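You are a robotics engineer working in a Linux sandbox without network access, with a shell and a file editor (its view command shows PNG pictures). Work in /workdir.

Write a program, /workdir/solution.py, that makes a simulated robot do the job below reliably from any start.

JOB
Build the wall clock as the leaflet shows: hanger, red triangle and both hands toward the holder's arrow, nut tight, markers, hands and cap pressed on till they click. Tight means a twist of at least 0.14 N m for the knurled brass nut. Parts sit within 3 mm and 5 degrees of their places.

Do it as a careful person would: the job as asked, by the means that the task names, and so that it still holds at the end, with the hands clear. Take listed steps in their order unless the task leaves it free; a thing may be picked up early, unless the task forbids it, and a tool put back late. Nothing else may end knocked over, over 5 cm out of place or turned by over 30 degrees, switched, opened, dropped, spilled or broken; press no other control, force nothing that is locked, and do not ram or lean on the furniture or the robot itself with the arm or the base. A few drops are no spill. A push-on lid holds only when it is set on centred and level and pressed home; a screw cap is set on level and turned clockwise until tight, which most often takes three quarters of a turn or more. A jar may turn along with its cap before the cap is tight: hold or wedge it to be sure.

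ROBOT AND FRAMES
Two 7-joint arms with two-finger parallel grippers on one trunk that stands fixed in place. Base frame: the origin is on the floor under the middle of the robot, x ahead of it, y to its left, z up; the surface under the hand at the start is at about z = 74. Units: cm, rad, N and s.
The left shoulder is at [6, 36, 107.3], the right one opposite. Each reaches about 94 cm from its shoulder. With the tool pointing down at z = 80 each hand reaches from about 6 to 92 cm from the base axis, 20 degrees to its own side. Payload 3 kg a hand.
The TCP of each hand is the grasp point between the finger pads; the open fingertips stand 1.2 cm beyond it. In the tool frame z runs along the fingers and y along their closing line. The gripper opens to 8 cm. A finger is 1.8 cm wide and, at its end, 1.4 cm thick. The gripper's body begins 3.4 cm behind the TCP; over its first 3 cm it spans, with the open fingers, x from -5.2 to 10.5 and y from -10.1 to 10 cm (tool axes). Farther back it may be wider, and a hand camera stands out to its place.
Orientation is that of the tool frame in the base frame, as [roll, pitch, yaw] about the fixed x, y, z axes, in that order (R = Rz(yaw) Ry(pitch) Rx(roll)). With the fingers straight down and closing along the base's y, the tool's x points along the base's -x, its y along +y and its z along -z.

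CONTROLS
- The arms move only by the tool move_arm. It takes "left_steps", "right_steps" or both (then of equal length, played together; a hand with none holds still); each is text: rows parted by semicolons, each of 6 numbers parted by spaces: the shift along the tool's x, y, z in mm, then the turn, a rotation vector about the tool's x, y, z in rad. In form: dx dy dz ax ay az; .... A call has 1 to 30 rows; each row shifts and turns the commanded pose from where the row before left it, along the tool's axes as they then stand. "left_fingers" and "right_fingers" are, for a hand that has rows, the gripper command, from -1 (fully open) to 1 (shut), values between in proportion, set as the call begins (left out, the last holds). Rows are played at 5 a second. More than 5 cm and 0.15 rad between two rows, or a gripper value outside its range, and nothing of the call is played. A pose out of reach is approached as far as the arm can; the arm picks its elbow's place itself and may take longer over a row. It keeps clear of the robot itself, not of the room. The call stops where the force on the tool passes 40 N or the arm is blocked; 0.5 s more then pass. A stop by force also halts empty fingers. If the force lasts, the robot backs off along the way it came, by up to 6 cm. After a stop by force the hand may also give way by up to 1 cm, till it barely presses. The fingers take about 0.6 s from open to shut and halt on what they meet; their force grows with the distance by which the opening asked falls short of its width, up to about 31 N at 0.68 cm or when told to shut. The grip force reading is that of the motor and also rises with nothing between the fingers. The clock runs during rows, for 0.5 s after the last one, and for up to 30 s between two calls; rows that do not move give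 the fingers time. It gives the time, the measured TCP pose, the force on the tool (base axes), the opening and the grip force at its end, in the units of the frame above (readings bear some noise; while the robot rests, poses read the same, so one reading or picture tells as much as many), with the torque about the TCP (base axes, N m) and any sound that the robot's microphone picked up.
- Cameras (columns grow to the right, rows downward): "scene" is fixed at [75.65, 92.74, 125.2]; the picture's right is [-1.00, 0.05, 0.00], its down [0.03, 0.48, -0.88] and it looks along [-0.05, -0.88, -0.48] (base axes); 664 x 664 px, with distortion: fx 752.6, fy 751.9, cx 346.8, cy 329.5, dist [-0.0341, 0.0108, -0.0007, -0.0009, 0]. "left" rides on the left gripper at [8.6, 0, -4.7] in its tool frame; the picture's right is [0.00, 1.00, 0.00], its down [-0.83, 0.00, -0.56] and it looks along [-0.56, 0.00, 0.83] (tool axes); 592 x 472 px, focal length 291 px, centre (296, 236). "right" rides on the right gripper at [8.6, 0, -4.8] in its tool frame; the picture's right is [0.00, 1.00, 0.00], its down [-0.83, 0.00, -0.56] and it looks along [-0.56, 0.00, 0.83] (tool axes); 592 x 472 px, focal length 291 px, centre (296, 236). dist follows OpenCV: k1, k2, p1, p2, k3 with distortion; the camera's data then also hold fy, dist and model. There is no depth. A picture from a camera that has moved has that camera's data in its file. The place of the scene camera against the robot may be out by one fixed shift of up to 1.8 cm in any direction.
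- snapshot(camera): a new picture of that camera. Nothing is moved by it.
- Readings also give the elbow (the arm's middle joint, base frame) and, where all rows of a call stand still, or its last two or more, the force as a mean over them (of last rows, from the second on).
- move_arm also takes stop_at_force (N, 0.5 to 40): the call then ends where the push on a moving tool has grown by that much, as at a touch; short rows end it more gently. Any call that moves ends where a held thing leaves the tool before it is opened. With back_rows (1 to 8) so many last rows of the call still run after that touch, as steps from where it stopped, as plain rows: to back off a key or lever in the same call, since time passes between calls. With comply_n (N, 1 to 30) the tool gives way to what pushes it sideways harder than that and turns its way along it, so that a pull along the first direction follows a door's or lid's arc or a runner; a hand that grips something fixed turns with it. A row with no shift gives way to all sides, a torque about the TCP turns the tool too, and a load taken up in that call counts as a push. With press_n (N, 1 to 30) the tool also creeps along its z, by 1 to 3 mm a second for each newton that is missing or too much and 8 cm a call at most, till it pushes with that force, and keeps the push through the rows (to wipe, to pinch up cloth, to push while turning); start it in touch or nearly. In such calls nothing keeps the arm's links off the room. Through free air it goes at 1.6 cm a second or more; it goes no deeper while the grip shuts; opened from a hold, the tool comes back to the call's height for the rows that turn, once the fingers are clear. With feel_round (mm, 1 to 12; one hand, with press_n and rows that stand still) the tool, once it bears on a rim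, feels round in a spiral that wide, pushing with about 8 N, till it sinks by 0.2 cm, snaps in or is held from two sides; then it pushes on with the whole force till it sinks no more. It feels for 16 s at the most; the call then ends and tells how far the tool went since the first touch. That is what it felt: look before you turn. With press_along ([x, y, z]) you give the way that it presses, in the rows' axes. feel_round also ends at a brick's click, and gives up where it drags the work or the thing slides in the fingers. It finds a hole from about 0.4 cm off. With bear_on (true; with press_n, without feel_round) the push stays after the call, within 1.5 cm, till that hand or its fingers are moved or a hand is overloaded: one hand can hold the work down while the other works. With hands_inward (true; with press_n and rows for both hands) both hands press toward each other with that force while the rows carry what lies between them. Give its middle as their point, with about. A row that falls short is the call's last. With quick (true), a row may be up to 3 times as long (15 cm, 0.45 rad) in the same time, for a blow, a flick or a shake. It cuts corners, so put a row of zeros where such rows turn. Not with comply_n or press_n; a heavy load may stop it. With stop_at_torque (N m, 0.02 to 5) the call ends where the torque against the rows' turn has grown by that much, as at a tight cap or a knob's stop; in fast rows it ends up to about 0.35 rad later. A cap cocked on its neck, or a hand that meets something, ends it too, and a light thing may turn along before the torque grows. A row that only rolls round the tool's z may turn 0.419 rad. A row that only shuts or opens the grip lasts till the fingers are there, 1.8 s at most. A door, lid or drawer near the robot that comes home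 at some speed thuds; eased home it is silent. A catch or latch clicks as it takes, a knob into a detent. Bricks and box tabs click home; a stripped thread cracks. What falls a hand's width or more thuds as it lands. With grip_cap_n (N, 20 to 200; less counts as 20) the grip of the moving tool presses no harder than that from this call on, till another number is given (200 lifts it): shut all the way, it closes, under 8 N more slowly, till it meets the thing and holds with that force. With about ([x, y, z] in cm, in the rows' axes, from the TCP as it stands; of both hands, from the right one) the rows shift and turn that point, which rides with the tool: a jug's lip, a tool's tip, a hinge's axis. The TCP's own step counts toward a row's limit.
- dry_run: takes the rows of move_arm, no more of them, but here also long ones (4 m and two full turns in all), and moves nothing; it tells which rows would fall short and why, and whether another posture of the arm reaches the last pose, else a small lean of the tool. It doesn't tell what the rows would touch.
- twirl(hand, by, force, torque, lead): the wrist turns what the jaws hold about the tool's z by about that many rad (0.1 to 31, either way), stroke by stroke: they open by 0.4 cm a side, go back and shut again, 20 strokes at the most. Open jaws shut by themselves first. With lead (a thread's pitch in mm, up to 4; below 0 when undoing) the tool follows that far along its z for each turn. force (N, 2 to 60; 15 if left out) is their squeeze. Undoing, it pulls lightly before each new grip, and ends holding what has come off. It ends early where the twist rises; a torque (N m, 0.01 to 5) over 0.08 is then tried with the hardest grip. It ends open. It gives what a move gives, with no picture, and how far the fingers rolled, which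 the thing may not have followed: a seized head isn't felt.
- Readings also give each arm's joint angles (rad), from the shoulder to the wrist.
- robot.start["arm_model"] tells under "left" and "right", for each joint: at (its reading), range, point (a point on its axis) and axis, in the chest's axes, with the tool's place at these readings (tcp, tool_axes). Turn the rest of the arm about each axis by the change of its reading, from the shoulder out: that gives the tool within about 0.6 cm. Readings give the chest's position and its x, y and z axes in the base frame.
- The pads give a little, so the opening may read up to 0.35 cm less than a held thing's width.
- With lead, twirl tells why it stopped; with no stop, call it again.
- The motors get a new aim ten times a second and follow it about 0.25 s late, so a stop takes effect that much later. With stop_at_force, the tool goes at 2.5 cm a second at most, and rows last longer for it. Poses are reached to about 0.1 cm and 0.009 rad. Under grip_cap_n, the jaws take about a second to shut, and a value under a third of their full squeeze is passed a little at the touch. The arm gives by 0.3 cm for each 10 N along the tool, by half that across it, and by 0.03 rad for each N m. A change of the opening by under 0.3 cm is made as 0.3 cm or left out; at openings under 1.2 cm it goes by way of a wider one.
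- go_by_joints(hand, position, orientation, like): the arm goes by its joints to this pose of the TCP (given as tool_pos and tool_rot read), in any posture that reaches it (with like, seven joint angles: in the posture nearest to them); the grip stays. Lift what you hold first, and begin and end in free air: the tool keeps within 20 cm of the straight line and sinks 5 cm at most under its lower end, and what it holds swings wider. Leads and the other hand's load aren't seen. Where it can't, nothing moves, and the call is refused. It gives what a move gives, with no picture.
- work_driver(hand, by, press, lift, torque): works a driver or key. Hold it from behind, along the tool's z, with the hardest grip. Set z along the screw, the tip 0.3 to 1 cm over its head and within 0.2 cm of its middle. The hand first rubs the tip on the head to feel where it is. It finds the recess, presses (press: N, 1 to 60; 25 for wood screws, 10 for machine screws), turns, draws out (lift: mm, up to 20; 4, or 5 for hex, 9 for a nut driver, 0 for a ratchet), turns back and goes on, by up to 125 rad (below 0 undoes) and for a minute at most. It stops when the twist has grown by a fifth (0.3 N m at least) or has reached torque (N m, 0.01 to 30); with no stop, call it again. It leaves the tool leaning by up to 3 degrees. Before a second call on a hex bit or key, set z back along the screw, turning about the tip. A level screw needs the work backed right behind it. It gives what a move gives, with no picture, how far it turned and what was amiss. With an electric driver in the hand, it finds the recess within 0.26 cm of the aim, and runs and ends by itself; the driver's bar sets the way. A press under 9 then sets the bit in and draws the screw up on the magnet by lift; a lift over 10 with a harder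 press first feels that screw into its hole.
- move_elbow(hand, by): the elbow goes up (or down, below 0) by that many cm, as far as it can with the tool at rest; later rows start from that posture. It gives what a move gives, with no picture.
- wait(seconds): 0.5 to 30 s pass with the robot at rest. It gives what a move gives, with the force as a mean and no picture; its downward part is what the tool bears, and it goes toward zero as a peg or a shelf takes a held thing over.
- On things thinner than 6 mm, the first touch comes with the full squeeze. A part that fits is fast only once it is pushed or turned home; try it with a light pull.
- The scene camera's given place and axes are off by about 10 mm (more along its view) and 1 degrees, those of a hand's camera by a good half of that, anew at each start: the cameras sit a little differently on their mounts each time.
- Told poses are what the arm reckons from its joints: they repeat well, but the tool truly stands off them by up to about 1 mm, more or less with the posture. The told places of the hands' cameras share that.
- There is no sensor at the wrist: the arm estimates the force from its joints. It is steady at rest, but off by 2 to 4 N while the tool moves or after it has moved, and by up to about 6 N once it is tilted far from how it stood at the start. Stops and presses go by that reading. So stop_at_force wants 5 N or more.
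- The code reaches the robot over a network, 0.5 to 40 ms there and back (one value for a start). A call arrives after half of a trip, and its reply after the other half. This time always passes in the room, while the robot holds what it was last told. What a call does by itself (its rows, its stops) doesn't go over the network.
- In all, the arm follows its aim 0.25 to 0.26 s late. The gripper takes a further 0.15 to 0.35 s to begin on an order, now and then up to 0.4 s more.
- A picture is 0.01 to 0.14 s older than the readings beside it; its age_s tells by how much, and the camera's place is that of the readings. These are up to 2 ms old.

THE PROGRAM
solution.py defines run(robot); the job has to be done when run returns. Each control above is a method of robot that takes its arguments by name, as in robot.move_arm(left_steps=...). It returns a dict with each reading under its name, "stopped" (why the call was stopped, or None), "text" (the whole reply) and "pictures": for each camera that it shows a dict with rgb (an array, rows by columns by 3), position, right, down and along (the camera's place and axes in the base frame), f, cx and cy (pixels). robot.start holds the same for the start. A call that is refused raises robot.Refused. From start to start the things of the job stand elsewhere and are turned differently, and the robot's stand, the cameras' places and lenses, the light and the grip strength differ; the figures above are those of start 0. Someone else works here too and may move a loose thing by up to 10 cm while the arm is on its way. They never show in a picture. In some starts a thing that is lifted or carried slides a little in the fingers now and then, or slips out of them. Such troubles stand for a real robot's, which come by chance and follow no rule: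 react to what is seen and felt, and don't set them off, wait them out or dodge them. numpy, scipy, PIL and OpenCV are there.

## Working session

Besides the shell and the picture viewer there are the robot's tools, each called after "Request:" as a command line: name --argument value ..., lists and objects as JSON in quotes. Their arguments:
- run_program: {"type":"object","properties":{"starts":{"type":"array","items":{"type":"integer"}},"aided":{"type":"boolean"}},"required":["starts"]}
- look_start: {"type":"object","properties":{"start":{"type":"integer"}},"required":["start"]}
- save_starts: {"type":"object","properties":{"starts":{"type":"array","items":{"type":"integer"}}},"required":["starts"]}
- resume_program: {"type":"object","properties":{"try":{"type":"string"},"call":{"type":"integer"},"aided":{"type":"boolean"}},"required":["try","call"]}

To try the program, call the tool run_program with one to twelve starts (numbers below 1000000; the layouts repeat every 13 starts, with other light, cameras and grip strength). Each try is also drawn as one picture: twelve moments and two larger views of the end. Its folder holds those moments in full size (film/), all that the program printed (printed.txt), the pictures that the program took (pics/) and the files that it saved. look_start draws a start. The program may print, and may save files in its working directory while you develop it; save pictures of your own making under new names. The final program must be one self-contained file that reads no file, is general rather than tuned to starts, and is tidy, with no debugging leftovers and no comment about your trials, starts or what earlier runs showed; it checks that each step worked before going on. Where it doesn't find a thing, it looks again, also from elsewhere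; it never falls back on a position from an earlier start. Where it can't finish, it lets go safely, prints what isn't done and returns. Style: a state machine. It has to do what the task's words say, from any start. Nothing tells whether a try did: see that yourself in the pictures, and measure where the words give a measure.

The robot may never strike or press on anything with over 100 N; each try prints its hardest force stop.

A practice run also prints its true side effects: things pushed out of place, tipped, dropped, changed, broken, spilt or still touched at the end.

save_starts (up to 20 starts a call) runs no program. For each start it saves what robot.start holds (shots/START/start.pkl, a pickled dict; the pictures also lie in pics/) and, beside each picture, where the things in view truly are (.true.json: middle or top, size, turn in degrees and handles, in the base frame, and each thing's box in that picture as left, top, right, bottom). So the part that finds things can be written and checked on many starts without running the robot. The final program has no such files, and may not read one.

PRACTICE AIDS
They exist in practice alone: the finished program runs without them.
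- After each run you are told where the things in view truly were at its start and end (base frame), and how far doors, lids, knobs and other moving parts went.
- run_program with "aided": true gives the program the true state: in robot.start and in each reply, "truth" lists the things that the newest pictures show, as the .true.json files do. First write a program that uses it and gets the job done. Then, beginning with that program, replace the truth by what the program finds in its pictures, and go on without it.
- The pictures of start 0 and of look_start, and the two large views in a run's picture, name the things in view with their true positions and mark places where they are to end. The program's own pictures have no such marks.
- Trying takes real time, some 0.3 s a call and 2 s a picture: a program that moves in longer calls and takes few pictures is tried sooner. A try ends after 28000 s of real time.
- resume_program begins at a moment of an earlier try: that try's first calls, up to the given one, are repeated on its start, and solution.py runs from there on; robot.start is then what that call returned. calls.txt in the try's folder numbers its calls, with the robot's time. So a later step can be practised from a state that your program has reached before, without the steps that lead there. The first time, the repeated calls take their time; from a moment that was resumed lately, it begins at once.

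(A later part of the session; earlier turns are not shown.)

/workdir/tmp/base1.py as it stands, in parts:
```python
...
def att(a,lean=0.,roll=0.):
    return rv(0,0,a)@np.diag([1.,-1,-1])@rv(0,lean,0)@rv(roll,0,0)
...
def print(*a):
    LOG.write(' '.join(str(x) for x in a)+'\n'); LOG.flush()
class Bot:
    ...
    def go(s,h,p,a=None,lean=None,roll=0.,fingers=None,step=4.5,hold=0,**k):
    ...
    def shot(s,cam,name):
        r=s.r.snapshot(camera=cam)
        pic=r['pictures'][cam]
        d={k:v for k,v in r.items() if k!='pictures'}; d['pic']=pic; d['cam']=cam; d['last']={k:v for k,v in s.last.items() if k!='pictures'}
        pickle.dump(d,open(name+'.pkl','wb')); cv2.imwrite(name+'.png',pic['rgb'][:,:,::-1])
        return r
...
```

```bash
cd /workdir; cat tmp/vis0.py; cat tmp/cal1.py; cat tmp/geo.py; cat tmp/mm.py; cat tmp/last.sh
```

```text
import numpy as np, cv2, pickle, glob
from scipy.spatial.transform import Rotation as Rot
from scipy.optimize import least_squares
from scipy.ndimage import map_coordinates, gaussian_filter1d
np.set_printoptions(precision=3,suppress=True,linewidth=160)
def rvm(v): return Rot.from_rotvec(v).as_matrix()
def ortho(M):
    U,_,Vt=np.linalg.svd(M); return U@Vt
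class V:
    def __init__(s,f):
        d=pickle.load(open(f,'rb')); p=d['pic']; s.d=d; s.name=f.split('/')[-1][:-4]; s.h=d['cam']
        s.rgb=p['rgb'].astype(np.float32); s.C0=np.array(p['position'],float)
        s.R0=ortho(np.array([p['right'],p['down'],p['along']],float).T); s.f=p['f']; s.c=np.array([p["cx"],p["cy"]])-.5
        L=d['last']; s.tp=np.array(L[s.h+'_tool_pos']); s.tR=Rot.from_euler('xyz',L[s.h+'_tool_rot']).as_matrix(); s.op=L[s.h+'_opening']
        s.set(np.zeros(6))
    def set(s,X):
        s.C=s.C0+s.R0@X[:3]; s.R=s.R0@rvm(X[3:6])
    def proj(s,P):
        q=(np.asarray(P,float)-s.C)@s.R; return q[...,:2]/q[...,2:]*s.f+s.c
    def plane(s,uv,z):
        uv=np.asarray(uv,float); d=np.concatenate([(uv-s.c)/s.f,np.ones(uv.shape[:-1]+(1,))],-1)@s.R.T
        return s.C+d*((z-s.C[2])/d[...,2:])
    def top(s,x,y,z,half,S,yaw=0):
        g=np.arange(-half,half+1e-6,1/S); A,B=np.meshgrid(-g,-g,indexing='ij')
        c,sn=np.cos(yaw),np.sin(yaw)
        uv=s.proj(np.dstack([x+c*A-sn*B,y+sn*A+c*B,0*A+z])).astype('f')
        return cv2.remap(s.rgb,uv[...,0],uv[...,1],cv2.INTER_CUBIC).clip(0,255).astype(np.uint8)
def edges(F,uv,n,reach,sign=1):
    t=np.arange(-reach-2,reach+2.01,0.5); tg=np.c_[-n[:,1],n[:,0]]
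    pr=0
    for k in (-1,0,1):
        q=uv[:,None]+t[None,:,None]*n[:,None]+k*tg[:,None]
        pr=pr+map_coordinates(F,[q[...,1],q[...,0]],order=1,mode='nearest')/3
    g=gaussian_filter1d(pr,1.5,axis=1,order=1)*2
    g=g*sign if sign else np.abs(g)
    i=np.argmax(g[:,4:-4],1)+4; r=np.arange(len(uv)); a,b,c=g[r,i-1],g[r,i],g[r,i+1]
    den=a-2*b+c; ok=(b>=a)&(b>=c)&(den<-1e-6)
    off=t[i]+0.25*(a-c)/np.where(ok,den,-1)
    H,W=F.shape; q=uv+off[:,None]*n
    ok&=(q[:,0]>3)&(q[:,0]<W-4)&(q[:,1]>3)&(q[:,1]<H-4)
    return q,b*ok
from vis0 import *
import sys
def rect(L,W,n=25):
    t=(np.arange(n)+.5)/n*1.9-.95; o=np.ones(n)
    P=np.vstack([np.c_[o*L/2,t*W/2],np.c_[-o*L/2,t*W/2],np.c_[t*L/2,o*W/2],np.c_[t*L/2,-o*W/2]])
    N=np.repeat([[1,0],[-1,0],[0,1],[0,-1]],n,0)
    return np.c_[P,0*P[:,0]],np.c_[N,0*N[:,0]]
def finger(g,op):
    # g: zA, yB, xB, yC, zC, zD ; returns points, tangents, outward
    t=np.linspace(0,1,6); o=np.ones(6); P=[];T=[];N=[]
    for s in (1,-1):
        y=op/2
        P+=[np.c_[g[6]*o,s*(y+.25+.5*t),g[0]*o],np.c_[g[2]*o,s*(y+g[1])*o,-.35+1.0*t],np.c_[-.65+1.25*t,s*(y+g[3])*o,g[4]*o],np.c_[g[7]*o,s*(y+.25+.4*t),g[5]*o]]
        T+=[np.tile(v,(6,1)) for v in ([0,1,0],[0,0,1],[1,0,0],[0,1,0])]
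        N+=[np.tile(v,(6,1)) for v in ([0,0,1],[0,s,0],[0,s,0],[-1,0,0])]
    return np.vstack(P),np.vstack(T),np.vstack(N)
CAM=np.array([8.6,0,-4.72]); a=np.arctan2(.5625,.8268); RC=np.array([[0,-np.cos(a),-np.sin(a)],[1,0,0],[0,-np.sin(a),np.cos(a)]])
def projT(X,P):
    q=(P-CAM-RC@X[:3])@(RC@rvm(X[3:6])); return q[:,:2]/q[:,2:]*291.4+[295.5,235.5]
def nrm(pr,P,T,N):
    uv=pr(P); t=pr(P+.01*T)-uv; n=np.c_[t[:,1],-t[:,0]]; n/=np.linalg.norm(n,axis=1)[:,None]
    return uv,n*np.sign(((pr(P+.01*N)-uv)*n).sum(1))[:,None]
if __name__=='__main__':
  sets=[(R,h) for R in sys.argv[1:] for h in ('left','right')]
  VS=[[V(f) for f in sorted(glob.glob(f'{R}/{h}_h*.pkl'))] for R,h in sets]
  FS=[[V(f) for f in sorted(glob.glob(f'{R}/{h}_f[0-3].pkl'))]+vs[-3:] for (R,h),vs in zip(sets,VS)]
  G=np.array([1.0,.95,.88,.8,-.6,-.6,.8,-.88,23.56,21.06])
  x=np.r_[G,np.tile(np.r_[np.zeros(6),74.3,15,74.8,0,0,0],len(sets))]
  for it,reach in enumerate((20,12,6,3,3,3,2,2,2)):
    obs=[]
    for k in range(len(sets)):
        y=x[10+12*k:22+12*k]; P,N=rect(*x[8:10]); Q=rvm(y[9:12]); P=P@Q.T+y[6:9]; N=N@Q.T; o=[];of=[]
        for v in VS[k]:
            v.set(y); uv,n=nrm(v.proj,P,np.cross(N,[0,0,1]),N); q,s=edges(v.rgb[...,0]-v.rgb[...,2],uv,n,reach,-1)
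            m=(s>8)&((((v.C-P)*N).sum(1)<0)|(reach>10)); o.append((q[m],n[m],m))
        if it>=4:
          for v in FS[k]:
            uv,n=nrm(lambda P:projT(y,P),*finger(x[:8],v.op)); q,s=edges(v.rgb.mean(2),uv,n,{4:10,5:5}.get(it,reach),1); m=s>4; of.append((q[m],n[m],m))
        obs.append((o,of))
    def fun(x,sep=False):
        out=[[(x[2]-.88)*100,(x[6]-.8)*100,(x[2]+x[7])*100,(x[4]-x[5])*3,(x[0]-1)*.1,x[1]*.001,x[3]*.001,x[4]*.001]]
        for k,(o,of) in enumerate(obs):
            y=x[10+12*k:22+12*k]; P,N=rect(*x[8:10]); P=P@rvm(y[9:12]).T+y[6:9]
            for v,(q,n,m) in zip(VS[k],o):
                v.set(y); out.append(((v.proj(P[m])-q)*n).sum(1)*.5)
            for v,(q,n,m) in zip(FS[k],of): out.append(((projT(y,finger(x[:8],v.op)[0][m])-q)*n).sum(1))
        return out if sep else np.concatenate(out)
    if it<4:
        x[8:]=least_squares(lambda z:fun(np.r_[x[:8],z]),x[8:],loss='cauchy',f_scale=max(.3,reach/10)).x
    else: x=least_squares(fun,x,loss='cauchy',f_scale=2 if it==4 else .3).x
    if it in (3,8):
        print(x[:10])
        for k,s in enumerate(sets): y=x[10+12*k:22+12*k]; print(s,y[:3],np.degrees(y[3:6]),y[6:9],np.degrees(y[9:]))
  print([round(float(np.median(np.abs(o))),2) for o in fun(x,True)])
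  pickle.dump({s:x[10+12*k:22+12*k] for k,s in enumerate(sets)},open('tmp/cal1.pkl','wb'))
from vis0 import *
X={'left':np.r_[0.061,0.184,0.853,np.radians([0.079,0.193,0.098])],'right':np.r_[-0.181,0.029,0.279,np.radians([0.143,0.277,0.134])]}
def load(pat):
    vs=[V(f) for f in sorted(glob.glob('runs/005_start0/'+pat+'.pkl'))]
    for v in vs: v.set(X[v.h])
    return vs
def grid(im,half,S,step=1):
    im=im.copy(); n=im.shape[0]
    for k in np.arange(-int(half),int(half)+.01,step):
        c=int(round((half-k)*S))
        for a in (0,n-8,n//2-3):
            cv2.line(im,(c,a),(c,a+7),(0,255,0),1); cv2.line(im,(a,c),(a+7,c),(0,255,0),1)
    return im
def side(v,p,half,S):
    d=np.array(p)-v.C; d[2]=0; d/=np.linalg.norm(d); e=np.array([d[1],-d[0],0])
    g=np.arange(-half,half+1e-6,1/S); A,B=np.meshgrid(-g,g,indexing='ij')
    uv=v.proj(np.array(p)+A[...,None]*[0,0,1]+B[...,None]*e).astype('f')
    return cv2.remap(v.rgb,uv[...,0],uv[...,1],cv2.INTER_CUBIC).clip(0,255).astype(np.uint8)
def save(ims,cols,f='tmp/a.png'):
    H=max(i.shape[0] for i in ims);W=max(i.shape[1] for i in ims); rows=(len(ims)+cols-1)//cols
    M=np.zeros((rows*H,cols*W,3),np.uint8)
    for k,i in enumerate(ims): M[k//cols*H:k//cols*H+i.shape[0],k%cols*W:k%cols*W+i.shape[1]]=i
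    cv2.imwrite(f,M[...,::-1])
def cedges(rgb,uv,n,reach):
    t=np.arange(-reach-2,reach+2.01,0.5); q=uv[:,None]+t[None,:,None]*n[:,None]
    g=np.sqrt(sum(gaussian_filter1d(map_coordinates(rgb[...,c],[q[...,1],q[...,0]],order=1,mode='nearest'),1.5,axis=1,order=1)**2 for c in range(3)))*2
    i=np.argmax(g[:,4:-4],1)+4; r=np.arange(len(uv)); a,b,c=g[r,i-1],g[r,i],g[r,i+1]; den=a-2*b+c; ok=(b>=a)&(b>=c)&(den<-1e-6)
    q=uv+(t[i]+0.25*(a-c)/np.where(ok,den,-1))[:,None]*n
    return q,b*ok*((q[:,0]>3)&(q[:,0]<588)&(q[:,1]>3)&(q[:,1]<335))
def nrm(pr,P,T):
    uv=pr(P); t=pr(P+.01*T)-uv; n=np.c_[t[:,1],-t[:,0]]; return uv,n/np.linalg.norm(n,axis=1)[:,None]
def fit(vs,model,x,reach=(.15,.08,.05,.04),fix=(),thr=6):
    x=np.array(x,float); fr=np.array([i not in fix for i in range(len(x))])
    for rc in reach:
        obs=[]
        for v in vs:
            P,T=model(x,v); uv,n=nrm(v.proj,P,T); q,s=cedges(v.rgb,uv,n,max(1,int(rc*291/np.linalg.norm(P[0]-v.C)))); m=s>thr; obs.append((q[m],n[m],m))
        def fun(y):
            z=x.copy(); z[fr]=y
            return np.concatenate([((v.proj(model(z,v)[0][m])-q)*n).sum(1) for v,(q,n,m) in zip(vs,obs)])
        r=least_squares(fun,x[fr],loss='cauchy',f_scale=.4); x[fr]=r.x
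    return x,len(r.fun),round(float(np.median(np.abs(r.fun))),2)
TH=np.linspace(0,2*np.pi,40,endpoint=False); CS=np.c_[np.cos(TH),np.sin(TH),0*TH]; CT=np.c_[-np.sin(TH),np.cos(TH),0*TH]
def circ(x,v=None): return x[:3]+x[3]*CS,CT
def poly(c,n=8):
    c=np.array(c,float); d=np.roll(c,-1,0)-c; t=np.linspace(.15,.85,n)
    return (c[:,None]+t[None,:,None]*d[:,None]).reshape(-1,3),np.repeat(d,n,0)
def box(x,v=None):
    c,s=np.cos(x[3]),np.sin(x[3]); k=np.array([[1,1],[-1,1],[-1,-1],[1,-1]])*x[4:6]/2
    return poly(np.c_[x[0]+c*k[:,0]-s*k[:,1],x[1]+s*k[:,0]+c*k[:,1],np.full(4,x[2])],12)
import sys,cv2,numpy as np
# mm.py out cols scale files...
out,cols,sc=sys.argv[1],int(sys.argv[2]),float(sys.argv[3])
ims=[]
for f in sys.argv[4:]:
    crop=None
    if '@' in f:
        f,c=f.split('@'); crop=list(map(int,c.split(',')))
    im=cv2.imread(f)
    if crop: im=im[crop[1]:crop[3],crop[0]:crop[2]]
    im=cv2.resize(im,None,fx=sc,fy=sc,interpolation=cv2.INTER_CUBIC if sc>=1 else cv2.INTER_AREA)
    cv2.putText(im,f.split('/')[-1][:-4],(4,14),0,0.5,(0,255,0),1)
    ims.append(im)
H=max(i.shape[0] for i in ims);W=max(i.shape[1] for i in ims)
rows=(len(ims)+cols-1)//cols
M=np.zeros((rows*H,cols*W,3),np.uint8)
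for k,i in enumerate(ims): M[k//cols*H:k//cols*H+i.shape[0],k%cols*W:k%cols*W+i.shape[1]]=i
cv2.imwrite(out,M)
ls -dt /workdir/runs/* | head -1
```

View /workdir/start0/pics/000_scene.png

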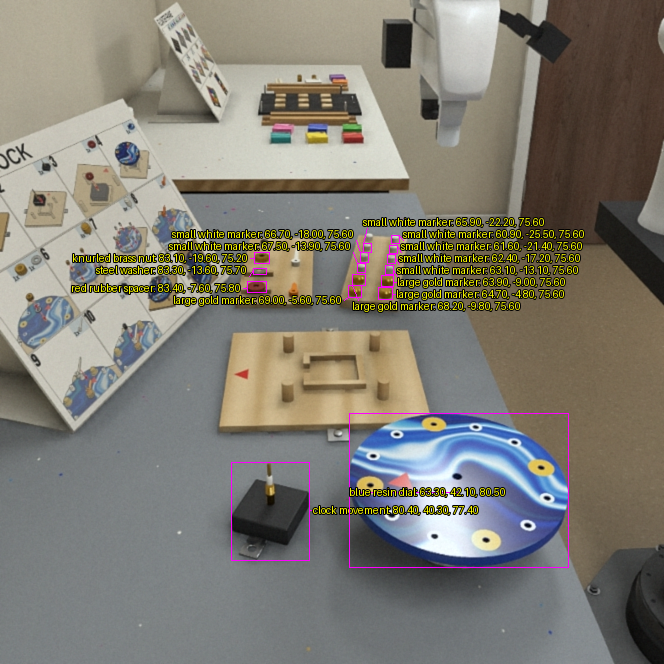

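```bash
cd /workdir; ls shots shots/0 shots/0/pics; ls runs/005_start0 | head -100; cat solution.py | tail -60
```

```text
shots:
0
1
10
11
12
2
3
4
5
6
7
8
9

shots/0:
pics
start.pkl

shots/0/pics:
000_left.json
000_left.png
000_left.true.json
000_right.json
000_right.png
000_right.true.json
000_scene.json
000_scene.png
000_scene.true.json
calls.txt
film
film.png
left_d00.pkl
left_d00.png
left_d01.pkl
left_d01.png
left_d02.pkl
left_d02.png
left_d03.pkl
left_d03.png
left_d04.pkl
left_d04.png
left_d05.pkl
left_d05.png
left_d06.pkl
left_d06.png
left_f0.pkl
left_f0.png
left_f1.pkl
left_f1.png
left_f2.pkl
left_f2.png
left_f3.pkl
left_f3.png
left_f4.pkl
left_f4.png
left_h00.pkl
left_h00.png
left_h01.pkl
left_h01.png
left_h02.pkl
left_h02.png
left_h03.pkl
left_h03.png
left_h04.pkl
left_h04.png
left_h05.pkl
left_h05.png
left_h06.pkl
left_h06.png
left_h07.pkl
left_h07.png
left_h08.pkl
left_h08.png
left_h09.pkl
left_h09.png
left_h10.pkl
left_h10.png
left_m00.pkl
left_m00.png
left_m01.pkl
left_m01.png
left_m02.pkl
left_m02.png
left_m03.pkl
left_m03.png
left_m04.pkl
left_m04.png
left_m05.pkl
left_m05.png
pics
printed.txt
right_f0.pkl
right_f0.png
right_f1.pkl
right_f1.png
right_f2.pkl
right_f2.png
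right_f3.pkl
right_f3.png
right_f4.pkl
right_f4.png
right_h00.pkl
right_h00.png
right_h01.pkl
right_h01.png
right_h02.pkl
right_h02.png
right_h03.pkl
right_h03.png
right_h04.pkl
right_h04.png
right_h05.pkl
right_h05.png
right_h06.pkl
right_h06.png
right_h07.pkl
right_h07.png
right_h08.pkl
right_h08.png
right_h09.pkl
right_h09.png
right_t00.pkl
right_t00.png
right_t01.pkl
right_t01.png
right_t02.pkl
right_t02.png
right_t03.pkl
        s.go(h,np.array(target)-R@(cam+al*dist),a,lean,roll,hold=2,**k)
        if name: return s.shot(h,name)

    def both(s,dl,dr,n=None,step=1.5,hold=0,**k):
        n=n or int(np.ceil(max(np.linalg.norm(dl),np.linalg.norm(dr),.01)/step))
        A={h+'_steps':s.txt(s.rows(h,s.cmd[h][0]+d,s.ang[h],n=n)+[[0]*6]*hold) for h,d in (('left',dl),('right',dr))}
        s.call('move_arm',**A,**k); L=s.last
        print('both',L['stopped'],*[(h[0],s.pose(h)[0]-s.cmd[h][0],L[h+'_wrist_force']) for h in SH],'t',L['t'],s.extra())
        if L['stopped'] or 'press_n' in k:
            for h in SH: s.sync(h)
    def truth(s,name,what):
        r=s.shot('scene',name); T=[t for t in r['truth'] if what in t['name']]
        print('   truth',[(t['centre'],t['yaw'],t['tilt'],t['foot_top_z']) for t in T]); return T

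def U(a): return np.array([np.cos(a),np.sin(a),0])
Z=np.array([0,0,1.])
def fo(w): return 1-w/4.
def cradle(C,ua,zr,gap=0.,ll=.45,lr=.7,ol=6.,orr=3.,up=1.0):
    out={}
    for h,s,l,o in (('left',1,ll,ol),('right',-1,lr,orr)):
        a=ua+np.pi if s>0 else ua
        R=att(a,l); c=np.array([C[0],C[1],zr])+s*U(ua)*(np.sqrt(9.5**2-(o/2)**2)+gap)
        out[h]=(c-R@np.array([.88,0,1.2-up]),np.array([a,l,0]))
    return out
def path(b,Ps,hold=0,**k):
    rows={h:sum([b.rows(h,*P[h],n=1) for P in Ps],[])+[[0]*6]*hold for h in SH}
    for i in range(0,len(rows['left']),30):
        b.call('move_arm',**{h+'_steps':b.txt(rows[h][i:i+30]) for h in SH},**k)
    L=b.last
    print('path',L['stopped'],*[(h[0],b.pose(h)[0]-b.cmd[h][0],Rot.from_matrix(b.cmd[h][1].T@b.pose(h)[1]).as_rotvec(),L[h+'_wrist_force']) for h in SH],'t',L['t'],b.extra())
def two(b,P,step=1.5,hold=0,**k):
    n=max(1,int(np.ceil(max(max(np.linalg.norm(P[h][0]-b.cmd[h][0])/step,np.linalg.norm(P[h][1]-b.ang[h])/.06) for h in P))))
    path(b,[{h:(b.cmd[h][0]+(P[h][0]-b.cmd[h][0])*i/n,b.ang[h]+(P[h][1]-b.ang[h])*i/n) for h in P} for i in range(1,n+1)],hold,**k)
def resumed(robot):
    b=Bot.__new__(Bot); b.r=robot; b.cmd={}; b.ang={}
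    b.call('wait',seconds=.5)
    for h in SH: b.sync(h)
    return b
def tr(b,cam,name,*what):
    r=b.shot(cam,name); T=[t for t in r['truth'] if any(w in t['name'] for w in what)]
    print('   truth',[(t['name'],t['centre'],t['size'],t['yaw'],t['tilt'],t['foot_top_z']) for t in T]); return T
def run(robot):
    b=resumed(robot)
    S=np.array([72.97,15.,0])
    b.go('left',[60,42,100],np.pi,0)
    for name,P,a0,a1,zt,zb in (('hour',[77.96,-6.55,75.35],-45,47,80.1,79.2),('minute',[77.7,-17.55,75.35],-45,47,81.6,80.),('cap',[82.9,-25.7,75.35],0,37,81.6,80.8)):
        P=np.array(P); l=.35; g=np.array([-.35,0,.95]); a=np.radians(a0); R=att(a,l)
        b.go('right',P-R@g+Z*12-U(a)*2,a,l,fingers=fo(2.8))
        b.go('right',P-R@g+Z*3,a,l,hold=2); tr(b,'right',name+'0',name)
        b.go('right',P-R@g,a,l,hold=2,step=1); b.shot('right',name+'1')
        b.go('right',P-R@g,a,l,hold=6,fingers=1,grip_cap_n=200); b.shot('right',name+'2')
        b.go('right',P-R@g+Z*10-U(a)*2,a,l,step=2); tr(b,'right',name+'3',name)
        a=np.radians(a1); R=att(a,l); Q=S-R@g+Z*.55
        b.go('right',Q+Z*84,a,l,step=3)
        b.go('right',Q+Z*82.1,a,l,hold=2); tr(b,'right',name+'4',name,'movement')
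        b.go('right',Q+Z*(zt+.3),a,l,hold=2,step=.3,stop_at_force=6)
        b.go('right',b.cmd['right'][0],hold=2,press_n=12,feel_round=3,press_along=list(R.T@-Z)); tr(b,'right',name+'5',name,'movement')
        b.go('right',b.cmd['right'][0],hold=10,press_n=20,press_along=list(R.T@-Z)); tr(b,'right',name+'6',name,'movement')
        b.go('right',b.cmd['right'][0],hold=4,fingers=fo(2.8))
        b.go('right',b.cmd['right'][0]+Z*6,step=2); tr(b,'right',name+'7',name,'movement')
```

```bash
cd /workdir; cp tmp/base1.py solution.py; cat >> solution.py <<'E'
def run(robot):
    b=Bot(robot)
    def cam(h,C,a,l,name):
        R=att(a,l); b.go(h,np.array(C)-R@np.array([8.6,0,-4.7]),a,l,hold=2); r=b.shot(h,name)
        for t in r['truth']:
            if 'marker' not in t['name'] or 'block' in t['name']: print('    ',name,t['name'],t['centre'],t['size'],t['yaw'])
    cam('left',[62,32,118],0,.6,'L0')
    cam('right',[66,-10,118],0,.6,'R0')
    cam('right',[80,-14,105],0,1.25,'R1')
    cam('right',[78,-16,96],0,.7,'R2')
    cam('right',[66,-25,118],0,.6,'R3')
    cam('left',[74,36,102],0,.6,'L1')
    cam('left',[78,20,110],-.4,1.1,'L2')
E
```

```text
(no output)
```

Request:
run_program --starts '[13,14,15,16,17,18,19,20,21,22,23,24]' --aided true

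```text
start 13: the program ran to its end; ended at 23 s after 14 calls; force stops 0; side effects: none; picture: runs/019_start13/film.png
truly, at the start (base frame, cm): clock movement middle [80.4, 40.3, 77.4], turned -22.0 degrees; red rubber spacer middle [83.4, -7.6, 75.8], turned -92.0 degrees; blue resin dial middle [63.3, 42.1, 80.5], turned -84.0 degrees; steel washer middle [83.3, -13.6, 75.7], turned -92.0 degrees; knurled brass nut middle [83.1, -19.6, 75.2], turned -92.0 degrees; large gold marker middle [64.7, -4.8, 75.6], turned -100.0 degrees; large gold marker middle [63.9, -9.0, 75.6], turned -100.0 degrees; large gold marker middle [69.0, -5.6, 75.6], turned -100.0 degrees; large gold marker middle [68.2, -9.8, 75.6], turned -100.0 degrees; small white marker middle [63.1, -13.1, 75.6], turned -100.0 degrees; small white marker middle [62.4, -17.2, 75.6], turned -100.0 degrees; small white marker middle [61.6, -21.4, 75.6], turned -100.0 degrees; small white marker middle [60.9, -25.5, 75.6], turned -100.0 degrees; small white marker middle [67.5, -13.9, 75.6], turned -100.0 degrees; small white marker middle [66.7, -18.0, 75.6], turned -100.0 degrees; small white marker middle [65.9, -22.2, 75.6], turned -100.0 degrees
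truly, at the end (base frame, cm): clock movement middle [80.4, 40.3, 77.4], turned -22.0 degrees; red rubber spacer middle [83.4, -7.6, 75.8], turned -92.0 degrees; blue resin dial middle [63.3, 42.1, 80.5], turned -84.0 degrees; steel washer middle [83.3, -13.6, 75.7], turned -92.0 degrees; knurled brass nut middle [83.1, -19.6, 75.2], turned -92.0 degrees; large gold marker middle [64.7, -4.8, 75.6], turned -100.0 degrees; large gold marker middle [63.9, -9.0, 75.6], turned -100.0 degrees; large gold marker middle [69.0, -5.6, 75.6], turned -100.0 degrees; large gold marker middle [68.2, -9.8, 75.6], turned -100.0 degrees; small white marker middle [63.1, -13.1, 75.6], turned -100.0 degrees; small white marker middle [62.4, -17.2, 75.6], turned -100.0 degrees; small white marker middle [61.6, -21.4, 75.6], turned -100.0 degrees; small white marker middle [60.9, -25.5, 75.6], turned -100.0 degrees; small white marker middle [67.5, -13.9, 75.6], turned -100.0 degrees; small white marker middle [66.7, -18.0, 75.6], turned -100.0 degrees; small white marker middle [65.9, -22.2, 75.6], turned -100.0 degrees

start 14: the program ran to its end; ended at 22 s after 14 calls; force stops 0; side effects: none; picture: runs/019_start14/film.png
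truly, at the start (base frame, cm): clock movement middle [87.0, 35.8, 77.4], turned -45.0 degrees; red rubber spacer middle [85.9, -9.3, 75.8], turned -97.0 degrees; blue resin dial middle [64.6, 37.0, 80.5], turned -92.0 degrees; steel washer middle [85.1, -15.3, 75.7], turned -97.0 degrees; knurled brass nut middle [84.4, -21.2, 75.2], turned -97.0 degrees; large gold marker middle [64.7, -8.1, 75.6], turned -85.0 degrees; large gold marker middle [65.0, -12.3, 75.6], turned -85.0 degrees; large gold marker middle [69.1, -7.8, 75.6], turned -85.0 degrees; large gold marker middle [69.4, -12.0, 75.6], turned -85.0 degrees; small white marker middle [65.4, -16.5, 75.6], turned -85.0 degrees; small white marker middle [65.7, -20.7, 75.6], turned -85.0 degrees; small white marker middle [66.0, -24.9, 75.6], turned -85.0 degrees; small white marker middle [66.4, -29.1, 75.6], turned -85.0 degrees; small white marker middle [69.7, -16.1, 75.6], turned -85.0 degrees; small white marker middle [70.1, -20.3, 75.6], turned -85.0 degrees; small white marker middle [70.4, -24.5, 75.6], turned -85.0 degrees
truly, at the end (base frame, cm): clock movement middle [87.0, 35.8, 77.4], turned -45.0 degrees; red rubber spacer middle [85.9, -9.3, 75.8], turned -97.0 degrees; blue resin dial middle [64.6, 37.0, 80.5], turned -92.0 degrees; steel washer middle [85.1, -15.3, 75.7], turned -97.0 degrees; knurled brass nut middle [84.4, -21.2, 75.2], turned -97.0 degrees; large gold marker middle [64.7, -8.1, 75.6], turned -85.0 degrees; large gold marker middle [65.0, -12.3, 75.6], turned -85.0 degrees; large gold marker middle [69.1, -7.8, 75.6], turned -85.0 degrees; large gold marker middle [69.4, -12.0, 75.6], turned -85.0 degrees; small white marker middle [65.4, -16.5, 75.6], turned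 -85.0 degrees; small white marker middle [65.7, -20.7, 75.6], turned -85.0 degrees; small white marker middle [66.0, -24.9, 75.6], turned -85.0 degrees; small white marker middle [66.4, -29.1, 75.6], turned -85.0 degrees; small white marker middle [69.7, -16.1, 75.6], turned -85.0 degrees; small white marker middle [70.1, -20.3, 75.6], turned -85.0 degrees; small white marker middle [70.4, -24.5, 75.6], turned -85.0 degrees

start 15: the program ran to its end; ended at 23 s after 14 calls; force stops 0; side effects: none; picture: runs/019_start15/film.png
truly, at the start (base frame, cm): clock movement middle [86.8, 37.9, 77.4], turned -18.0 degrees; red rubber spacer middle [84.8, -3.5, 75.8], turned -88.0 degrees; blue resin dial middle [66.9, 44.7, 80.5], turned -129.0 degrees; steel washer middle [85.0, -9.5, 75.7], turned -88.0 degrees; knurled brass nut middle [85.2, -15.5, 75.2], turned -88.0 degrees; large gold marker middle [60.4, -0.5, 75.6], turned -91.0 degrees; large gold marker middle [60.3, -4.7, 75.6], turned -91.0 degrees; large gold marker middle [64.8, -0.6, 75.6], turned -91.0 degrees; large gold marker middle [64.7, -4.8, 75.6], turned -91.0 degrees; small white marker middle [60.3, -8.9, 75.6], turned -91.0 degrees; small white marker middle [60.2, -13.1, 75.6], turned -91.0 degrees; small white marker middle [60.1, -17.3, 75.6], turned -91.0 degrees; small white marker middle [60.0, -21.5, 75.6], turned -91.0 degrees; small white marker middle [64.7, -9.0, 75.6], turned -91.0 degrees; small white marker middle [64.6, -13.2, 75.6], turned -91.0 degrees; small white marker middle [64.5, -17.4, 75.6], turned -91.0 degrees
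truly, at the end (base frame, cm): clock movement middle [86.8, 37.9, 77.4], turned -18.0 degrees; red rubber spacer middle [84.8, -3.5, 75.8], turned -88.0 degrees; blue resin dial middle [66.9, 44.7, 80.5], turned -129.0 degrees; steel washer middle [85.0, -9.5, 75.7], turned -88.0 degrees; knurled brass nut middle [85.2, -15.5, 75.2], turned -88.0 degrees; large gold marker middle [60.4, -0.5, 75.6], turned -91.0 degrees; large gold marker middle [60.3, -4.7, 75.6], turned -91.0 degrees; large gold marker middle [64.8, -0.6, 75.6], turned -91.0 degrees; large gold marker middle [64.7, -4.8, 75.6], turned -91.0 degrees; small white marker middle [60.3, -8.9, 75.6], turned -91.0 degrees; small white marker middle [60.2, -13.1, 75.6], turned -91.0 degrees; small white marker middle [60.1, -17.3, 75.6], turned -91.0 degrees; small white marker middle [60.0, -21.5, 75.6], turned -91.0 degrees; small white marker middle [64.7, -9.0, 75.6], turned -91.0 degrees; small white marker middle [64.6, -13.2, 75.6], turned -91.0 degrees; small white marker middle [64.5, -17.4, 75.6], turned -91.0 degrees

start 16: the program ran to its end; ended at 22 s after 14 calls; force stops 0; side effects: none; picture: runs/019_start16/film.png
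truly, at the start (base frame, cm): clock movement middle [81.7, 41.7, 77.4], turned -7.0 degrees; red rubber spacer middle [84.6, -0.6, 75.8], turned -93.0 degrees; blue resin dial middle [61.0, 40.0, 80.5], turned -135.0 degrees; steel washer middle [84.2, -6.6, 75.7], turned -93.0 degrees; knurled brass nut middle [83.9, -12.6, 75.2], turned -93.0 degrees; large gold marker middle [65.1, -1.4, 75.6], turned -102.0 degrees; large gold marker middle [64.2, -5.5, 75.6], turned -102.0 degrees; large gold marker middle [69.4, -2.3, 75.6], turned -102.0 degrees; large gold marker middle [68.5, -6.4, 75.6], turned -102.0 degrees; small white marker middle [63.4, -9.6, 75.6], turned -102.0 degrees; small white marker middle [62.5, -13.7, 75.6], turned -102.0 degrees; small white marker middle [61.6, -17.8, 75.6], turned -102.0 degrees; small white marker middle [60.8, -21.9, 75.6], turned -102.0 degrees; small white marker middle [67.7, -10.5, 75.6], turned -102.0 degrees; small white marker middle [66.8, -14.6, 75.6], turned -102.0 degrees; small white marker middle [65.9, -18.7, 75.6], turned -102.0 degrees
truly, at the end (base frame, cm): clock movement middle [81.7, 41.7, 77.4], turned -7.0 degrees; red rubber spacer middle [84.6, -0.6, 75.8], turned -93.0 degrees; blue resin dial middle [61.0, 40.0, 80.5], turned -135.0 degrees; steel washer middle [84.2, -6.6, 75.7], turned -93.0 degrees; knurled brass nut middle [83.9, -12.6, 75.2], turned -93.0 degrees; large gold marker middle [65.1, -1.4, 75.6], turned -102.0 degrees; large gold marker middle [64.2, -5.5, 75.6], turned -102.0 degrees; large gold marker middle [69.4, -2.3, 75.6], turned -102.0 degrees; large gold marker middle [68.5, -6.4, 75.6], turned -102.0 degrees; small white marker middle [63.4, -9.6, 75.6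], turned -102.0 degrees; small white marker middle [62.5, -13.7, 75.6], turned -102.0 degrees; small white marker middle [61.6, -17.8, 75.6], turned -102.0 degrees; small white marker middle [60.8, -21.9, 75.6], turned -102.0 degrees; small white marker middle [67.7, -10.5, 75.6], turned -102.0 degrees; small white marker middle [66.8, -14.6, 75.6], turned -102.0 degrees; small white marker middle [65.9, -18.7, 75.6], turned -102.0 degrees

start 17: the program ran to its end; ended at 22 s after 14 calls; force stops 0; side effects: none; picture: runs/019_start17/film.png
truly, at the start (base frame, cm): clock movement middle [84.4, 42.8, 77.4], turned -38.0 degrees; red rubber spacer middle [80.0, -9.6, 75.8], turned -80.0 degrees; blue resin dial middle [64.9, 35.5, 80.5], turned -94.0 degrees; steel washer middle [81.1, -15.5, 75.7], turned -80.0 degrees; knurled brass nut middle [82.2, -21.4, 75.2], turned -80.0 degrees; large gold marker middle [59.4, -5.5, 75.6], turned -86.0 degrees; large gold marker middle [59.6, -9.7, 75.6], turned -86.0 degrees; large gold marker middle [63.8, -5.3, 75.6], turned -86.0 degrees; large gold marker middle [64.0, -9.5, 75.6], turned -86.0 degrees; small white marker middle [59.9, -13.9, 75.6], turned -86.0 degrees; small white marker middle [60.1, -18.1, 75.6], turned -86.0 degrees; small white marker middle [60.4, -22.3, 75.6], turned -86.0 degrees; small white marker middle [60.7, -26.5, 75.6], turned -86.0 degrees; small white marker middle [64.3, -13.7, 75.6], turned -86.0 degrees; small white marker middle [64.5, -17.8, 75.6], turned -86.0 degrees; small white marker middle [64.8, -22.0, 75.6], turned -86.0 degrees
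truly, at the end (base frame, cm): clock movement middle [84.4, 42.8, 77.4], turned -38.0 degrees; red rubber spacer middle [80.0, -9.6, 75.8], turned -80.0 degrees; blue resin dial middle [64.9, 35.5, 80.5], turned -94.0 degrees; steel washer middle [81.1, -15.5, 75.7], turned -80.0 degrees; knurled brass nut middle [82.2, -21.4, 75.2], turned -80.0 degrees; large gold marker middle [59.4, -5.5, 75.6], turned -86.0 degrees; large gold marker middle [59.6, -9.7, 75.6], turned -86.0 degrees; large gold marker middle [63.8, -5.3, 75.6], turned -86.0 degrees; large gold marker middle [64.0, -9.5, 75.6], turned -86.0 degrees; small white marker middle [59.9, -13.9, 75.6], turned -86.0 degrees; small white marker middle [60.1, -18.1, 75.6], turned -86.0 degrees; small white marker middle [60.4, -22.3, 75.6], turned -86.0 degrees; small white marker middle [60.7, -26.5, 75.6], turned -86.0 degrees; small white marker middle [64.3, -13.7, 75.6], turned -86.0 degrees; small white marker middle [64.5, -17.8, 75.6], turned -86.0 degrees; small white marker middle [64.8, -22.0, 75.6], turned -86.0 degrees

start 18: the program ran to its end; ended at 22 s after 14 calls; force stops 0; side effects: none; picture: runs/019_start18/film.png
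truly, at the start (base frame, cm): clock movement middle [86.9, 34.6, 77.4], turned -16.0 degrees; red rubber spacer middle [84.6, -5.6, 75.8], turned -91.0 degrees; blue resin dial middle [64.2, 39.2, 80.5], turned -129.0 degrees; steel washer middle [84.5, -11.6, 75.7], turned -91.0 degrees; knurled brass nut middle [84.5, -17.6, 75.2], turned -91.0 degrees; large gold marker middle [59.1, -1.3, 75.6], turned -87.0 degrees; large gold marker middle [59.3, -5.5, 75.6], turned -87.0 degrees; large gold marker middle [63.5, -1.1, 75.6], turned -87.0 degrees; large gold marker middle [63.7, -5.3, 75.6], turned -87.0 degrees; small white marker middle [59.5, -9.7, 75.6], turned -87.0 degrees; small white marker middle [59.8, -13.9, 75.6], turned -87.0 degrees; small white marker middle [60.0, -18.1, 75.6], turned -87.0 degrees; small white marker middle [60.2, -22.3, 75.6], turned -87.0 degrees; small white marker middle [63.9, -9.5, 75.6], turned -87.0 degrees; small white marker middle [64.1, -13.7, 75.6], turned -87.0 degrees; small white marker middle [64.4, -17.9, 75.6], turned -87.0 degrees
truly, at the end (base frame, cm): clock movement middle [86.9, 34.6, 77.4], turned -16.0 degrees; red rubber spacer middle [84.6, -5.6, 75.8], turned -91.0 degrees; blue resin dial middle [64.2, 39.2, 80.5], turned -129.0 degrees; steel washer middle [84.5, -11.6, 75.7], turned -91.0 degrees; knurled brass nut middle [84.5, -17.6, 75.2], turned -91.0 degrees; large gold marker middle [59.1, -1.3, 75.6], turned -87.0 degrees; large gold marker middle [59.3, -5.5, 75.6], turned -87.0 degrees; large gold marker middle [63.5, -1.1, 75.6], turned -87.0 degrees; large gold marker middle [63.7, -5.3, 75.6], turned -87.0 degrees; small white marker middle [59.5, -9.7, 75.6], turned -87.0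 degrees; small white marker middle [59.8, -13.9, 75.6], turned -87.0 degrees; small white marker middle [60.0, -18.1, 75.6], turned -87.0 degrees; small white marker middle [60.2, -22.3, 75.6], turned -87.0 degrees; small white marker middle [63.9, -9.5, 75.6], turned -87.0 degrees; small white marker middle [64.1, -13.7, 75.6], turned -87.0 degrees; small white marker middle [64.4, -17.9, 75.6], turned -87.0 degrees

start 19: the program ran to its end; ended at 22 s after 14 calls; force stops 0; side effects: none; picture: runs/019_start19/film.png
truly, at the start (base frame, cm): clock movement middle [88.9, 35.9, 77.4], turned -14.0 degrees; red rubber spacer middle [81.8, -10.6, 75.8], turned -93.0 degrees; blue resin dial middle [62.0, 43.3, 80.5], turned -105.0 degrees; steel washer middle [81.5, -16.6, 75.7], turned -93.0 degrees; knurled brass nut middle [81.2, -22.6, 75.2], turned -93.0 degrees; large gold marker middle [59.7, -4.2, 75.6], turned -83.0 degrees; large gold marker middle [60.2, -8.4, 75.6], turned -83.0 degrees; large gold marker middle [64.1, -3.7, 75.6], turned -83.0 degrees; large gold marker middle [64.6, -7.9, 75.6], turned -83.0 degrees; small white marker middle [60.7, -12.6, 75.6], turned -83.0 degrees; small white marker middle [61.2, -16.8, 75.6], turned -83.0 degrees; small white marker middle [61.7, -20.9, 75.6], turned -83.0 degrees; small white marker middle [62.1, -25.1, 75.6], turned -83.0 degrees; small white marker middle [65.1, -12.1, 75.6], turned -83.0 degrees; small white marker middle [65.5, -16.3, 75.6], turned -83.0 degrees; small white marker middle [66.0, -20.4, 75.6], turned -83.0 degrees
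truly, at the end (base frame, cm): clock movement middle [88.9, 35.9, 77.4], turned -14.0 degrees; red rubber spacer middle [81.8, -10.6, 75.8], turned -93.0 degrees; blue resin dial middle [62.0, 43.3, 80.5], turned -105.0 degrees; steel washer middle [81.5, -16.6, 75.7], turned -93.0 degrees; knurled brass nut middle [81.2, -22.6, 75.2], turned -93.0 degrees; large gold marker middle [59.7, -4.2, 75.6], turned -83.0 degrees; large gold marker middle [60.2, -8.4, 75.6], turned -83.0 degrees; large gold marker middle [64.1, -3.7, 75.6], turned -83.0 degrees; large gold marker middle [64.6, -7.9, 75.6], turned -83.0 degrees; small white marker middle [60.7, -12.6, 75.6], turned -83.0 degrees; small white marker middle [61.2, -16.8, 75.6], turned -83.0 degrees; small white marker middle [61.7, -20.9, 75.6], turned -83.0 degrees; small white marker middle [62.1, -25.1, 75.6], turned -83.0 degrees; small white marker middle [65.1, -12.1, 75.6], turned -83.0 degrees; small white marker middle [65.5, -16.3, 75.6], turned -83.0 degrees; small white marker middle [66.0, -20.4, 75.6], turned -83.0 degrees

start 20: the program ran to its end; ended at 23 s after 14 calls; force stops 0; side effects: none; picture: runs/019_start20/film.png
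truly, at the start (base frame, cm): clock movement middle [85.5, 40.0, 77.4], turned -2.0 degrees; red rubber spacer middle [85.2, -5.8, 75.8], turned -86.0 degrees; blue resin dial middle [68.3, 45.7, 80.5], turned -63.0 degrees; steel washer middle [85.5, -11.8, 75.7], turned -86.0 degrees; knurled brass nut middle [85.9, -17.8, 75.2], turned -86.0 degrees; large gold marker middle [66.3, -3.9, 75.6], turned -93.0 degrees; large gold marker middle [66.0, -8.1, 75.6], turned -93.0 degrees; large gold marker middle [70.7, -4.2, 75.6], turned -93.0 degrees; large gold marker middle [70.4, -8.4, 75.6], turned -93.0 degrees; small white marker middle [65.8, -12.3, 75.6], turned -93.0 degrees; small white marker middle [65.6, -16.5, 75.6], turned -93.0 degrees; small white marker middle [65.3, -20.7, 75.6], turned -93.0 degrees; small white marker middle [65.1, -24.9, 75.6], turned -93.0 degrees; small white marker middle [70.2, -12.6, 75.6], turned -93.0 degrees; small white marker middle [70.0, -16.7, 75.6], turned -93.0 degrees; small white marker middle [69.7, -20.9, 75.6], turned -93.0 degrees
truly, at the end (base frame, cm): clock movement middle [85.5, 40.0, 77.4], turned -2.0 degrees; red rubber spacer middle [85.2, -5.8, 75.8], turned -86.0 degrees; blue resin dial middle [68.3, 45.7, 80.5], turned -63.0 degrees; steel washer middle [85.5, -11.8, 75.7], turned -86.0 degrees; knurled brass nut middle [85.9, -17.8, 75.2], turned -86.0 degrees; large gold marker middle [66.3, -3.9, 75.6], turned -93.0 degrees; large gold marker middle [66.0, -8.1, 75.6], turned -93.0 degrees; large gold marker middle [70.7, -4.2, 75.6], turned -93.0 degrees; large gold marker middle [70.4, -8.4, 75.6], turned -93.0 degrees; small white marker middle [65.8, -12.3, 75.6], turned -93.0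 degrees; small white marker middle [65.6, -16.5, 75.6], turned -93.0 degrees; small white marker middle [65.3, -20.7, 75.6], turned -93.0 degrees; small white marker middle [65.1, -24.9, 75.6], turned -93.0 degrees; small white marker middle [70.2, -12.6, 75.6], turned -93.0 degrees; small white marker middle [70.0, -16.7, 75.6], turned -93.0 degrees; small white marker middle [69.7, -20.9, 75.6], turned -93.0 degrees

start 21: the program ran to its end; ended at 22 s after 14 calls; force stops 0; side effects: none; picture: runs/019_start21/film.png
truly, at the start (base frame, cm): clock movement middle [86.3, 35.2, 77.4], turned -55.0 degrees; red rubber spacer middle [84.1, -6.6, 75.8], turned -93.0 degrees; blue resin dial middle [66.0, 41.6, 80.5], turned -99.0 degrees; steel washer middle [83.8, -12.6, 75.7], turned -93.0 degrees; knurled brass nut middle [83.5, -18.6, 75.2], turned -93.0 degrees; large gold marker middle [59.5, -5.1, 75.6], turned -74.0 degrees; large gold marker middle [60.7, -9.1, 75.6], turned -74.0 degrees; large gold marker middle [63.8, -3.9, 75.6], turned -74.0 degrees; large gold marker middle [64.9, -7.9, 75.6], turned -74.0 degrees; small white marker middle [61.9, -13.2, 75.6], turned -74.0 degrees; small white marker middle [63.1, -17.2, 75.6], turned -74.0 degrees; small white marker middle [64.3, -21.2, 75.6], turned -74.0 degrees; small white marker middle [65.5, -25.3, 75.6], turned -74.0 degrees; small white marker middle [66.1, -11.9, 75.6], turned -74.0 degrees; small white marker middle [67.3, -16.0, 75.6], turned -74.0 degrees; small white marker middle [68.5, -20.0, 75.6], turned -74.0 degrees
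truly, at the end (base frame, cm): clock movement middle [86.3, 35.2, 77.4], turned -55.0 degrees; red rubber spacer middle [84.1, -6.6, 75.8], turned -93.0 degrees; blue resin dial middle [66.0, 41.6, 80.5], turned -99.0 degrees; steel washer middle [83.8, -12.6, 75.7], turned -93.0 degrees; knurled brass nut middle [83.5, -18.6, 75.2], turned -93.0 degrees; large gold marker middle [59.5, -5.1, 75.6], turned -74.0 degrees; large gold marker middle [60.7, -9.1, 75.6], turned -74.0 degrees; large gold marker middle [63.8, -3.9, 75.6], turned -74.0 degrees; large gold marker middle [64.9, -7.9, 75.6], turned -74.0 degrees; small white marker middle [61.9, -13.2, 75.6], turned -74.0 degrees; small white marker middle [63.1, -17.2, 75.6], turned -74.0 degrees; small white marker middle [64.3, -21.2, 75.6], turned -74.0 degrees; small white marker middle [65.5, -25.3, 75.6], turned -74.0 degrees; small white marker middle [66.1, -11.9, 75.6], turned -74.0 degrees; small white marker middle [67.3, -16.0, 75.6], turned -74.0 degrees; small white marker middle [68.5, -20.0, 75.6], turned -74.0 degrees

start 22: the program ran to its end; ended at 23 s after 14 calls; force stops 0; side effects: none; picture: runs/019_start22/film.png
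truly, at the start (base frame, cm): clock movement middle [83.4, 43.1, 77.4], turned 16.0 degrees; red rubber spacer middle [81.8, -10.3, 75.8], turned -99.0 degrees; blue resin dial middle [59.2, 44.7, 80.5], turned -100.0 degrees; steel washer middle [80.8, -16.2, 75.7], turned -99.0 degrees; knurled brass nut middle [79.8, -22.2, 75.2], turned -99.0 degrees; large gold marker middle [57.7, -3.9, 75.6], turned -89.0 degrees; large gold marker middle [57.8, -8.1, 75.6], turned -89.0 degrees; large gold marker middle [62.1, -3.8, 75.6], turned -89.0 degrees; large gold marker middle [62.2, -8.0, 75.6], turned -89.0 degrees; small white marker middle [57.9, -12.3, 75.6], turned -89.0 degrees; small white marker middle [58.0, -16.5, 75.6], turned -89.0 degrees; small white marker middle [58.1, -20.7, 75.6], turned -89.0 degrees; small white marker middle [58.2, -24.9, 75.6], turned -89.0 degrees; small white marker middle [62.3, -12.2, 75.6], turned -89.0 degrees; small white marker middle [62.4, -16.4, 75.6], turned -89.0 degrees; small white marker middle [62.5, -20.6, 75.6], turned -89.0 degrees
truly, at the end (base frame, cm): clock movement middle [83.4, 43.1, 77.4], turned 16.0 degrees; red rubber spacer middle [81.8, -10.3, 75.8], turned -99.0 degrees; blue resin dial middle [59.2, 44.7, 80.5], turned -100.0 degrees; steel washer middle [80.8, -16.2, 75.7], turned -99.0 degrees; knurled brass nut middle [79.8, -22.2, 75.2], turned -99.0 degrees; large gold marker middle [57.7, -3.9, 75.6], turned -89.0 degrees; large gold marker middle [57.8, -8.1, 75.6], turned -89.0 degrees; large gold marker middle [62.1, -3.8, 75.6], turned -89.0 degrees; large gold marker middle [62.2, -8.0, 75.6], turned -89.0 degrees; small white marker middle [57.9, -12.3, 75.6], turned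 -89.0 degrees; small white marker middle [58.0, -16.5, 75.6], turned -89.0 degrees; small white marker middle [58.1, -20.7, 75.6], turned -89.0 degrees; small white marker middle [58.2, -24.9, 75.6], turned -89.0 degrees; small white marker middle [62.3, -12.2, 75.6], turned -89.0 degrees; small white marker middle [62.4, -16.4, 75.6], turned -89.0 degrees; small white marker middle [62.5, -20.6, 75.6], turned -89.0 degrees

start 23: the program ran to its end; ended at 22 s after 14 calls; force stops 0; side effects: none; picture: runs/019_start23/film.png
truly, at the start (base frame, cm): clock movement middle [85.4, 35.6, 77.4], turned -4.0 degrees; red rubber spacer middle [74.9, -11.1, 75.8], turned -91.0 degrees; blue resin dial middle [66.5, 47.3, 80.5], turned -125.0 degrees; steel washer middle [74.8, -17.1, 75.7], turned -91.0 degrees; knurled brass nut middle [74.7, -23.1, 75.2], turned -91.0 degrees; large gold marker middle [58.0, -2.8, 75.6], turned -89.0 degrees; large gold marker middle [58.1, -7.0, 75.6], turned -89.0 degrees; large gold marker middle [62.4, -2.7, 75.6], turned -89.0 degrees; large gold marker middle [62.5, -6.9, 75.6], turned -89.0 degrees; small white marker middle [58.1, -11.2, 75.6], turned -89.0 degrees; small white marker middle [58.1, -15.4, 75.6], turned -89.0 degrees; small white marker middle [58.2, -19.6, 75.6], turned -89.0 degrees; small white marker middle [58.2, -23.8, 75.6], turned -89.0 degrees; small white marker middle [62.5, -11.1, 75.6], turned -89.0 degrees; small white marker middle [62.5, -15.3, 75.6], turned -89.0 degrees; small white marker middle [62.6, -19.5, 75.6], turned -89.0 degrees
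truly, at the end (base frame, cm): clock movement middle [85.4, 35.6, 77.4], turned -4.0 degrees; red rubber spacer middle [74.9, -11.1, 75.8], turned -91.0 degrees; blue resin dial middle [66.5, 47.3, 80.5], turned -125.0 degrees; steel washer middle [74.8, -17.1, 75.7], turned -91.0 degrees; knurled brass nut middle [74.7, -23.1, 75.2], turned -91.0 degrees; large gold marker middle [58.0, -2.8, 75.6], turned -89.0 degrees; large gold marker middle [58.1, -7.0, 75.6], turned -89.0 degrees; large gold marker middle [62.4, -2.7, 75.6], turned -89.0 degrees; large gold marker middle [62.5, -6.9, 75.6], turned -89.0 degrees; small white marker middle [58.1, -11.2, 75.6], turned -89.0 degrees; small white marker middle [58.1, -15.4, 75.6], turned -89.0 degrees; small white marker middle [58.2, -19.6, 75.6], turned -89.0 degrees; small white marker middle [58.2, -23.8, 75.6], turned -89.0 degrees; small white marker middle [62.5, -11.1, 75.6], turned -89.0 degrees; small white marker middle [62.5, -15.3, 75.6], turned -89.0 degrees; small white marker middle [62.6, -19.5, 75.6], turned -89.0 degrees

start 24: the program ran to its end; ended at 23 s after 14 calls; force stops 0; side effects: none; picture: runs/019_start24/film.png
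truly, at the start (base frame, cm): clock movement middle [87.1, 37.5, 77.4], turned -15.0 degrees; red rubber spacer middle [81.3, -6.3, 75.8], turned -78.0 degrees; blue resin dial middle [65.7, 46.4, 80.5], turned -111.0 degrees; steel washer middle [82.6, -12.2, 75.7], turned -78.0 degrees; knurled brass nut middle [83.8, -18.0, 75.2], turned -78.0 degrees; large gold marker middle [62.6, -2.0, 75.6], turned -100.0 degrees; large gold marker middle [61.8, -6.1, 75.6], turned -100.0 degrees; large gold marker middle [66.9, -2.7, 75.6], turned -100.0 degrees; large gold marker middle [66.2, -6.9, 75.6], turned -100.0 degrees; small white marker middle [61.1, -10.3, 75.6], turned -100.0 degrees; small white marker middle [60.4, -14.4, 75.6], turned -100.0 degrees; small white marker middle [59.6, -18.5, 75.6], turned -100.0 degrees; small white marker middle [58.9, -22.7, 75.6], turned -100.0 degrees; small white marker middle [65.4, -11.0, 75.6], turned -100.0 degrees; small white marker middle [64.7, -15.2, 75.6], turned -100.0 degrees; small white marker middle [64.0, -19.3, 75.6], turned -100.0 degrees
truly, at the end (base frame, cm): clock movement middle [87.1, 37.5, 77.4], turned -15.0 degrees; red rubber spacer middle [81.3, -6.3, 75.8], turned -78.0 degrees; blue resin dial middle [65.7, 46.4, 80.5], turned -111.0 degrees; steel washer middle [82.6, -12.2, 75.7], turned -78.0 degrees; knurled brass nut middle [83.8, -18.0, 75.2], turned -78.0 degrees; large gold marker middle [62.6, -2.0, 75.6], turned -100.0 degrees; large gold marker middle [61.8, -6.1, 75.6], turned -100.0 degrees; large gold marker middle [66.9, -2.7, 75.6], turned -100.0 degrees; large gold marker middle [66.2, -6.9, 75.6], turned -100.0 degrees; small white marker middle [61.1, -10.3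, 75.6], turned -100.0 degrees; small white marker middle [60.4, -14.4, 75.6], turned -100.0 degrees; small white marker middle [59.6, -18.5, 75.6], turned -100.0 degrees; small white marker middle [58.9, -22.7, 75.6], turned -100.0 degrees; small white marker middle [65.4, -11.0, 75.6], turned -100.0 degrees; small white marker middle [64.7, -15.2, 75.6], turned -100.0 degrees; small white marker middle [64.0, -19.3, 75.6], turned -100.0 degrees
```

```bash
cd /workdir; for s in $(seq 13 24); do echo -n "$s: "; grep -h leaflet runs/019_start$s/log.txt | head -1; done; grep -h -v ' go ' runs/019_start13/log.txt | grep -E 'board|block|stand|holder|leaflet' | sort | uniq | head -20; python tmp/mm.py tmp/a.png 3 1 runs/019_start13/{L0,R0,R1,R2,L1,L2}.png
```

```text
13: 14: 15: 16: 17: 18: 19: 20: 21: 22: 23: 24: 
```

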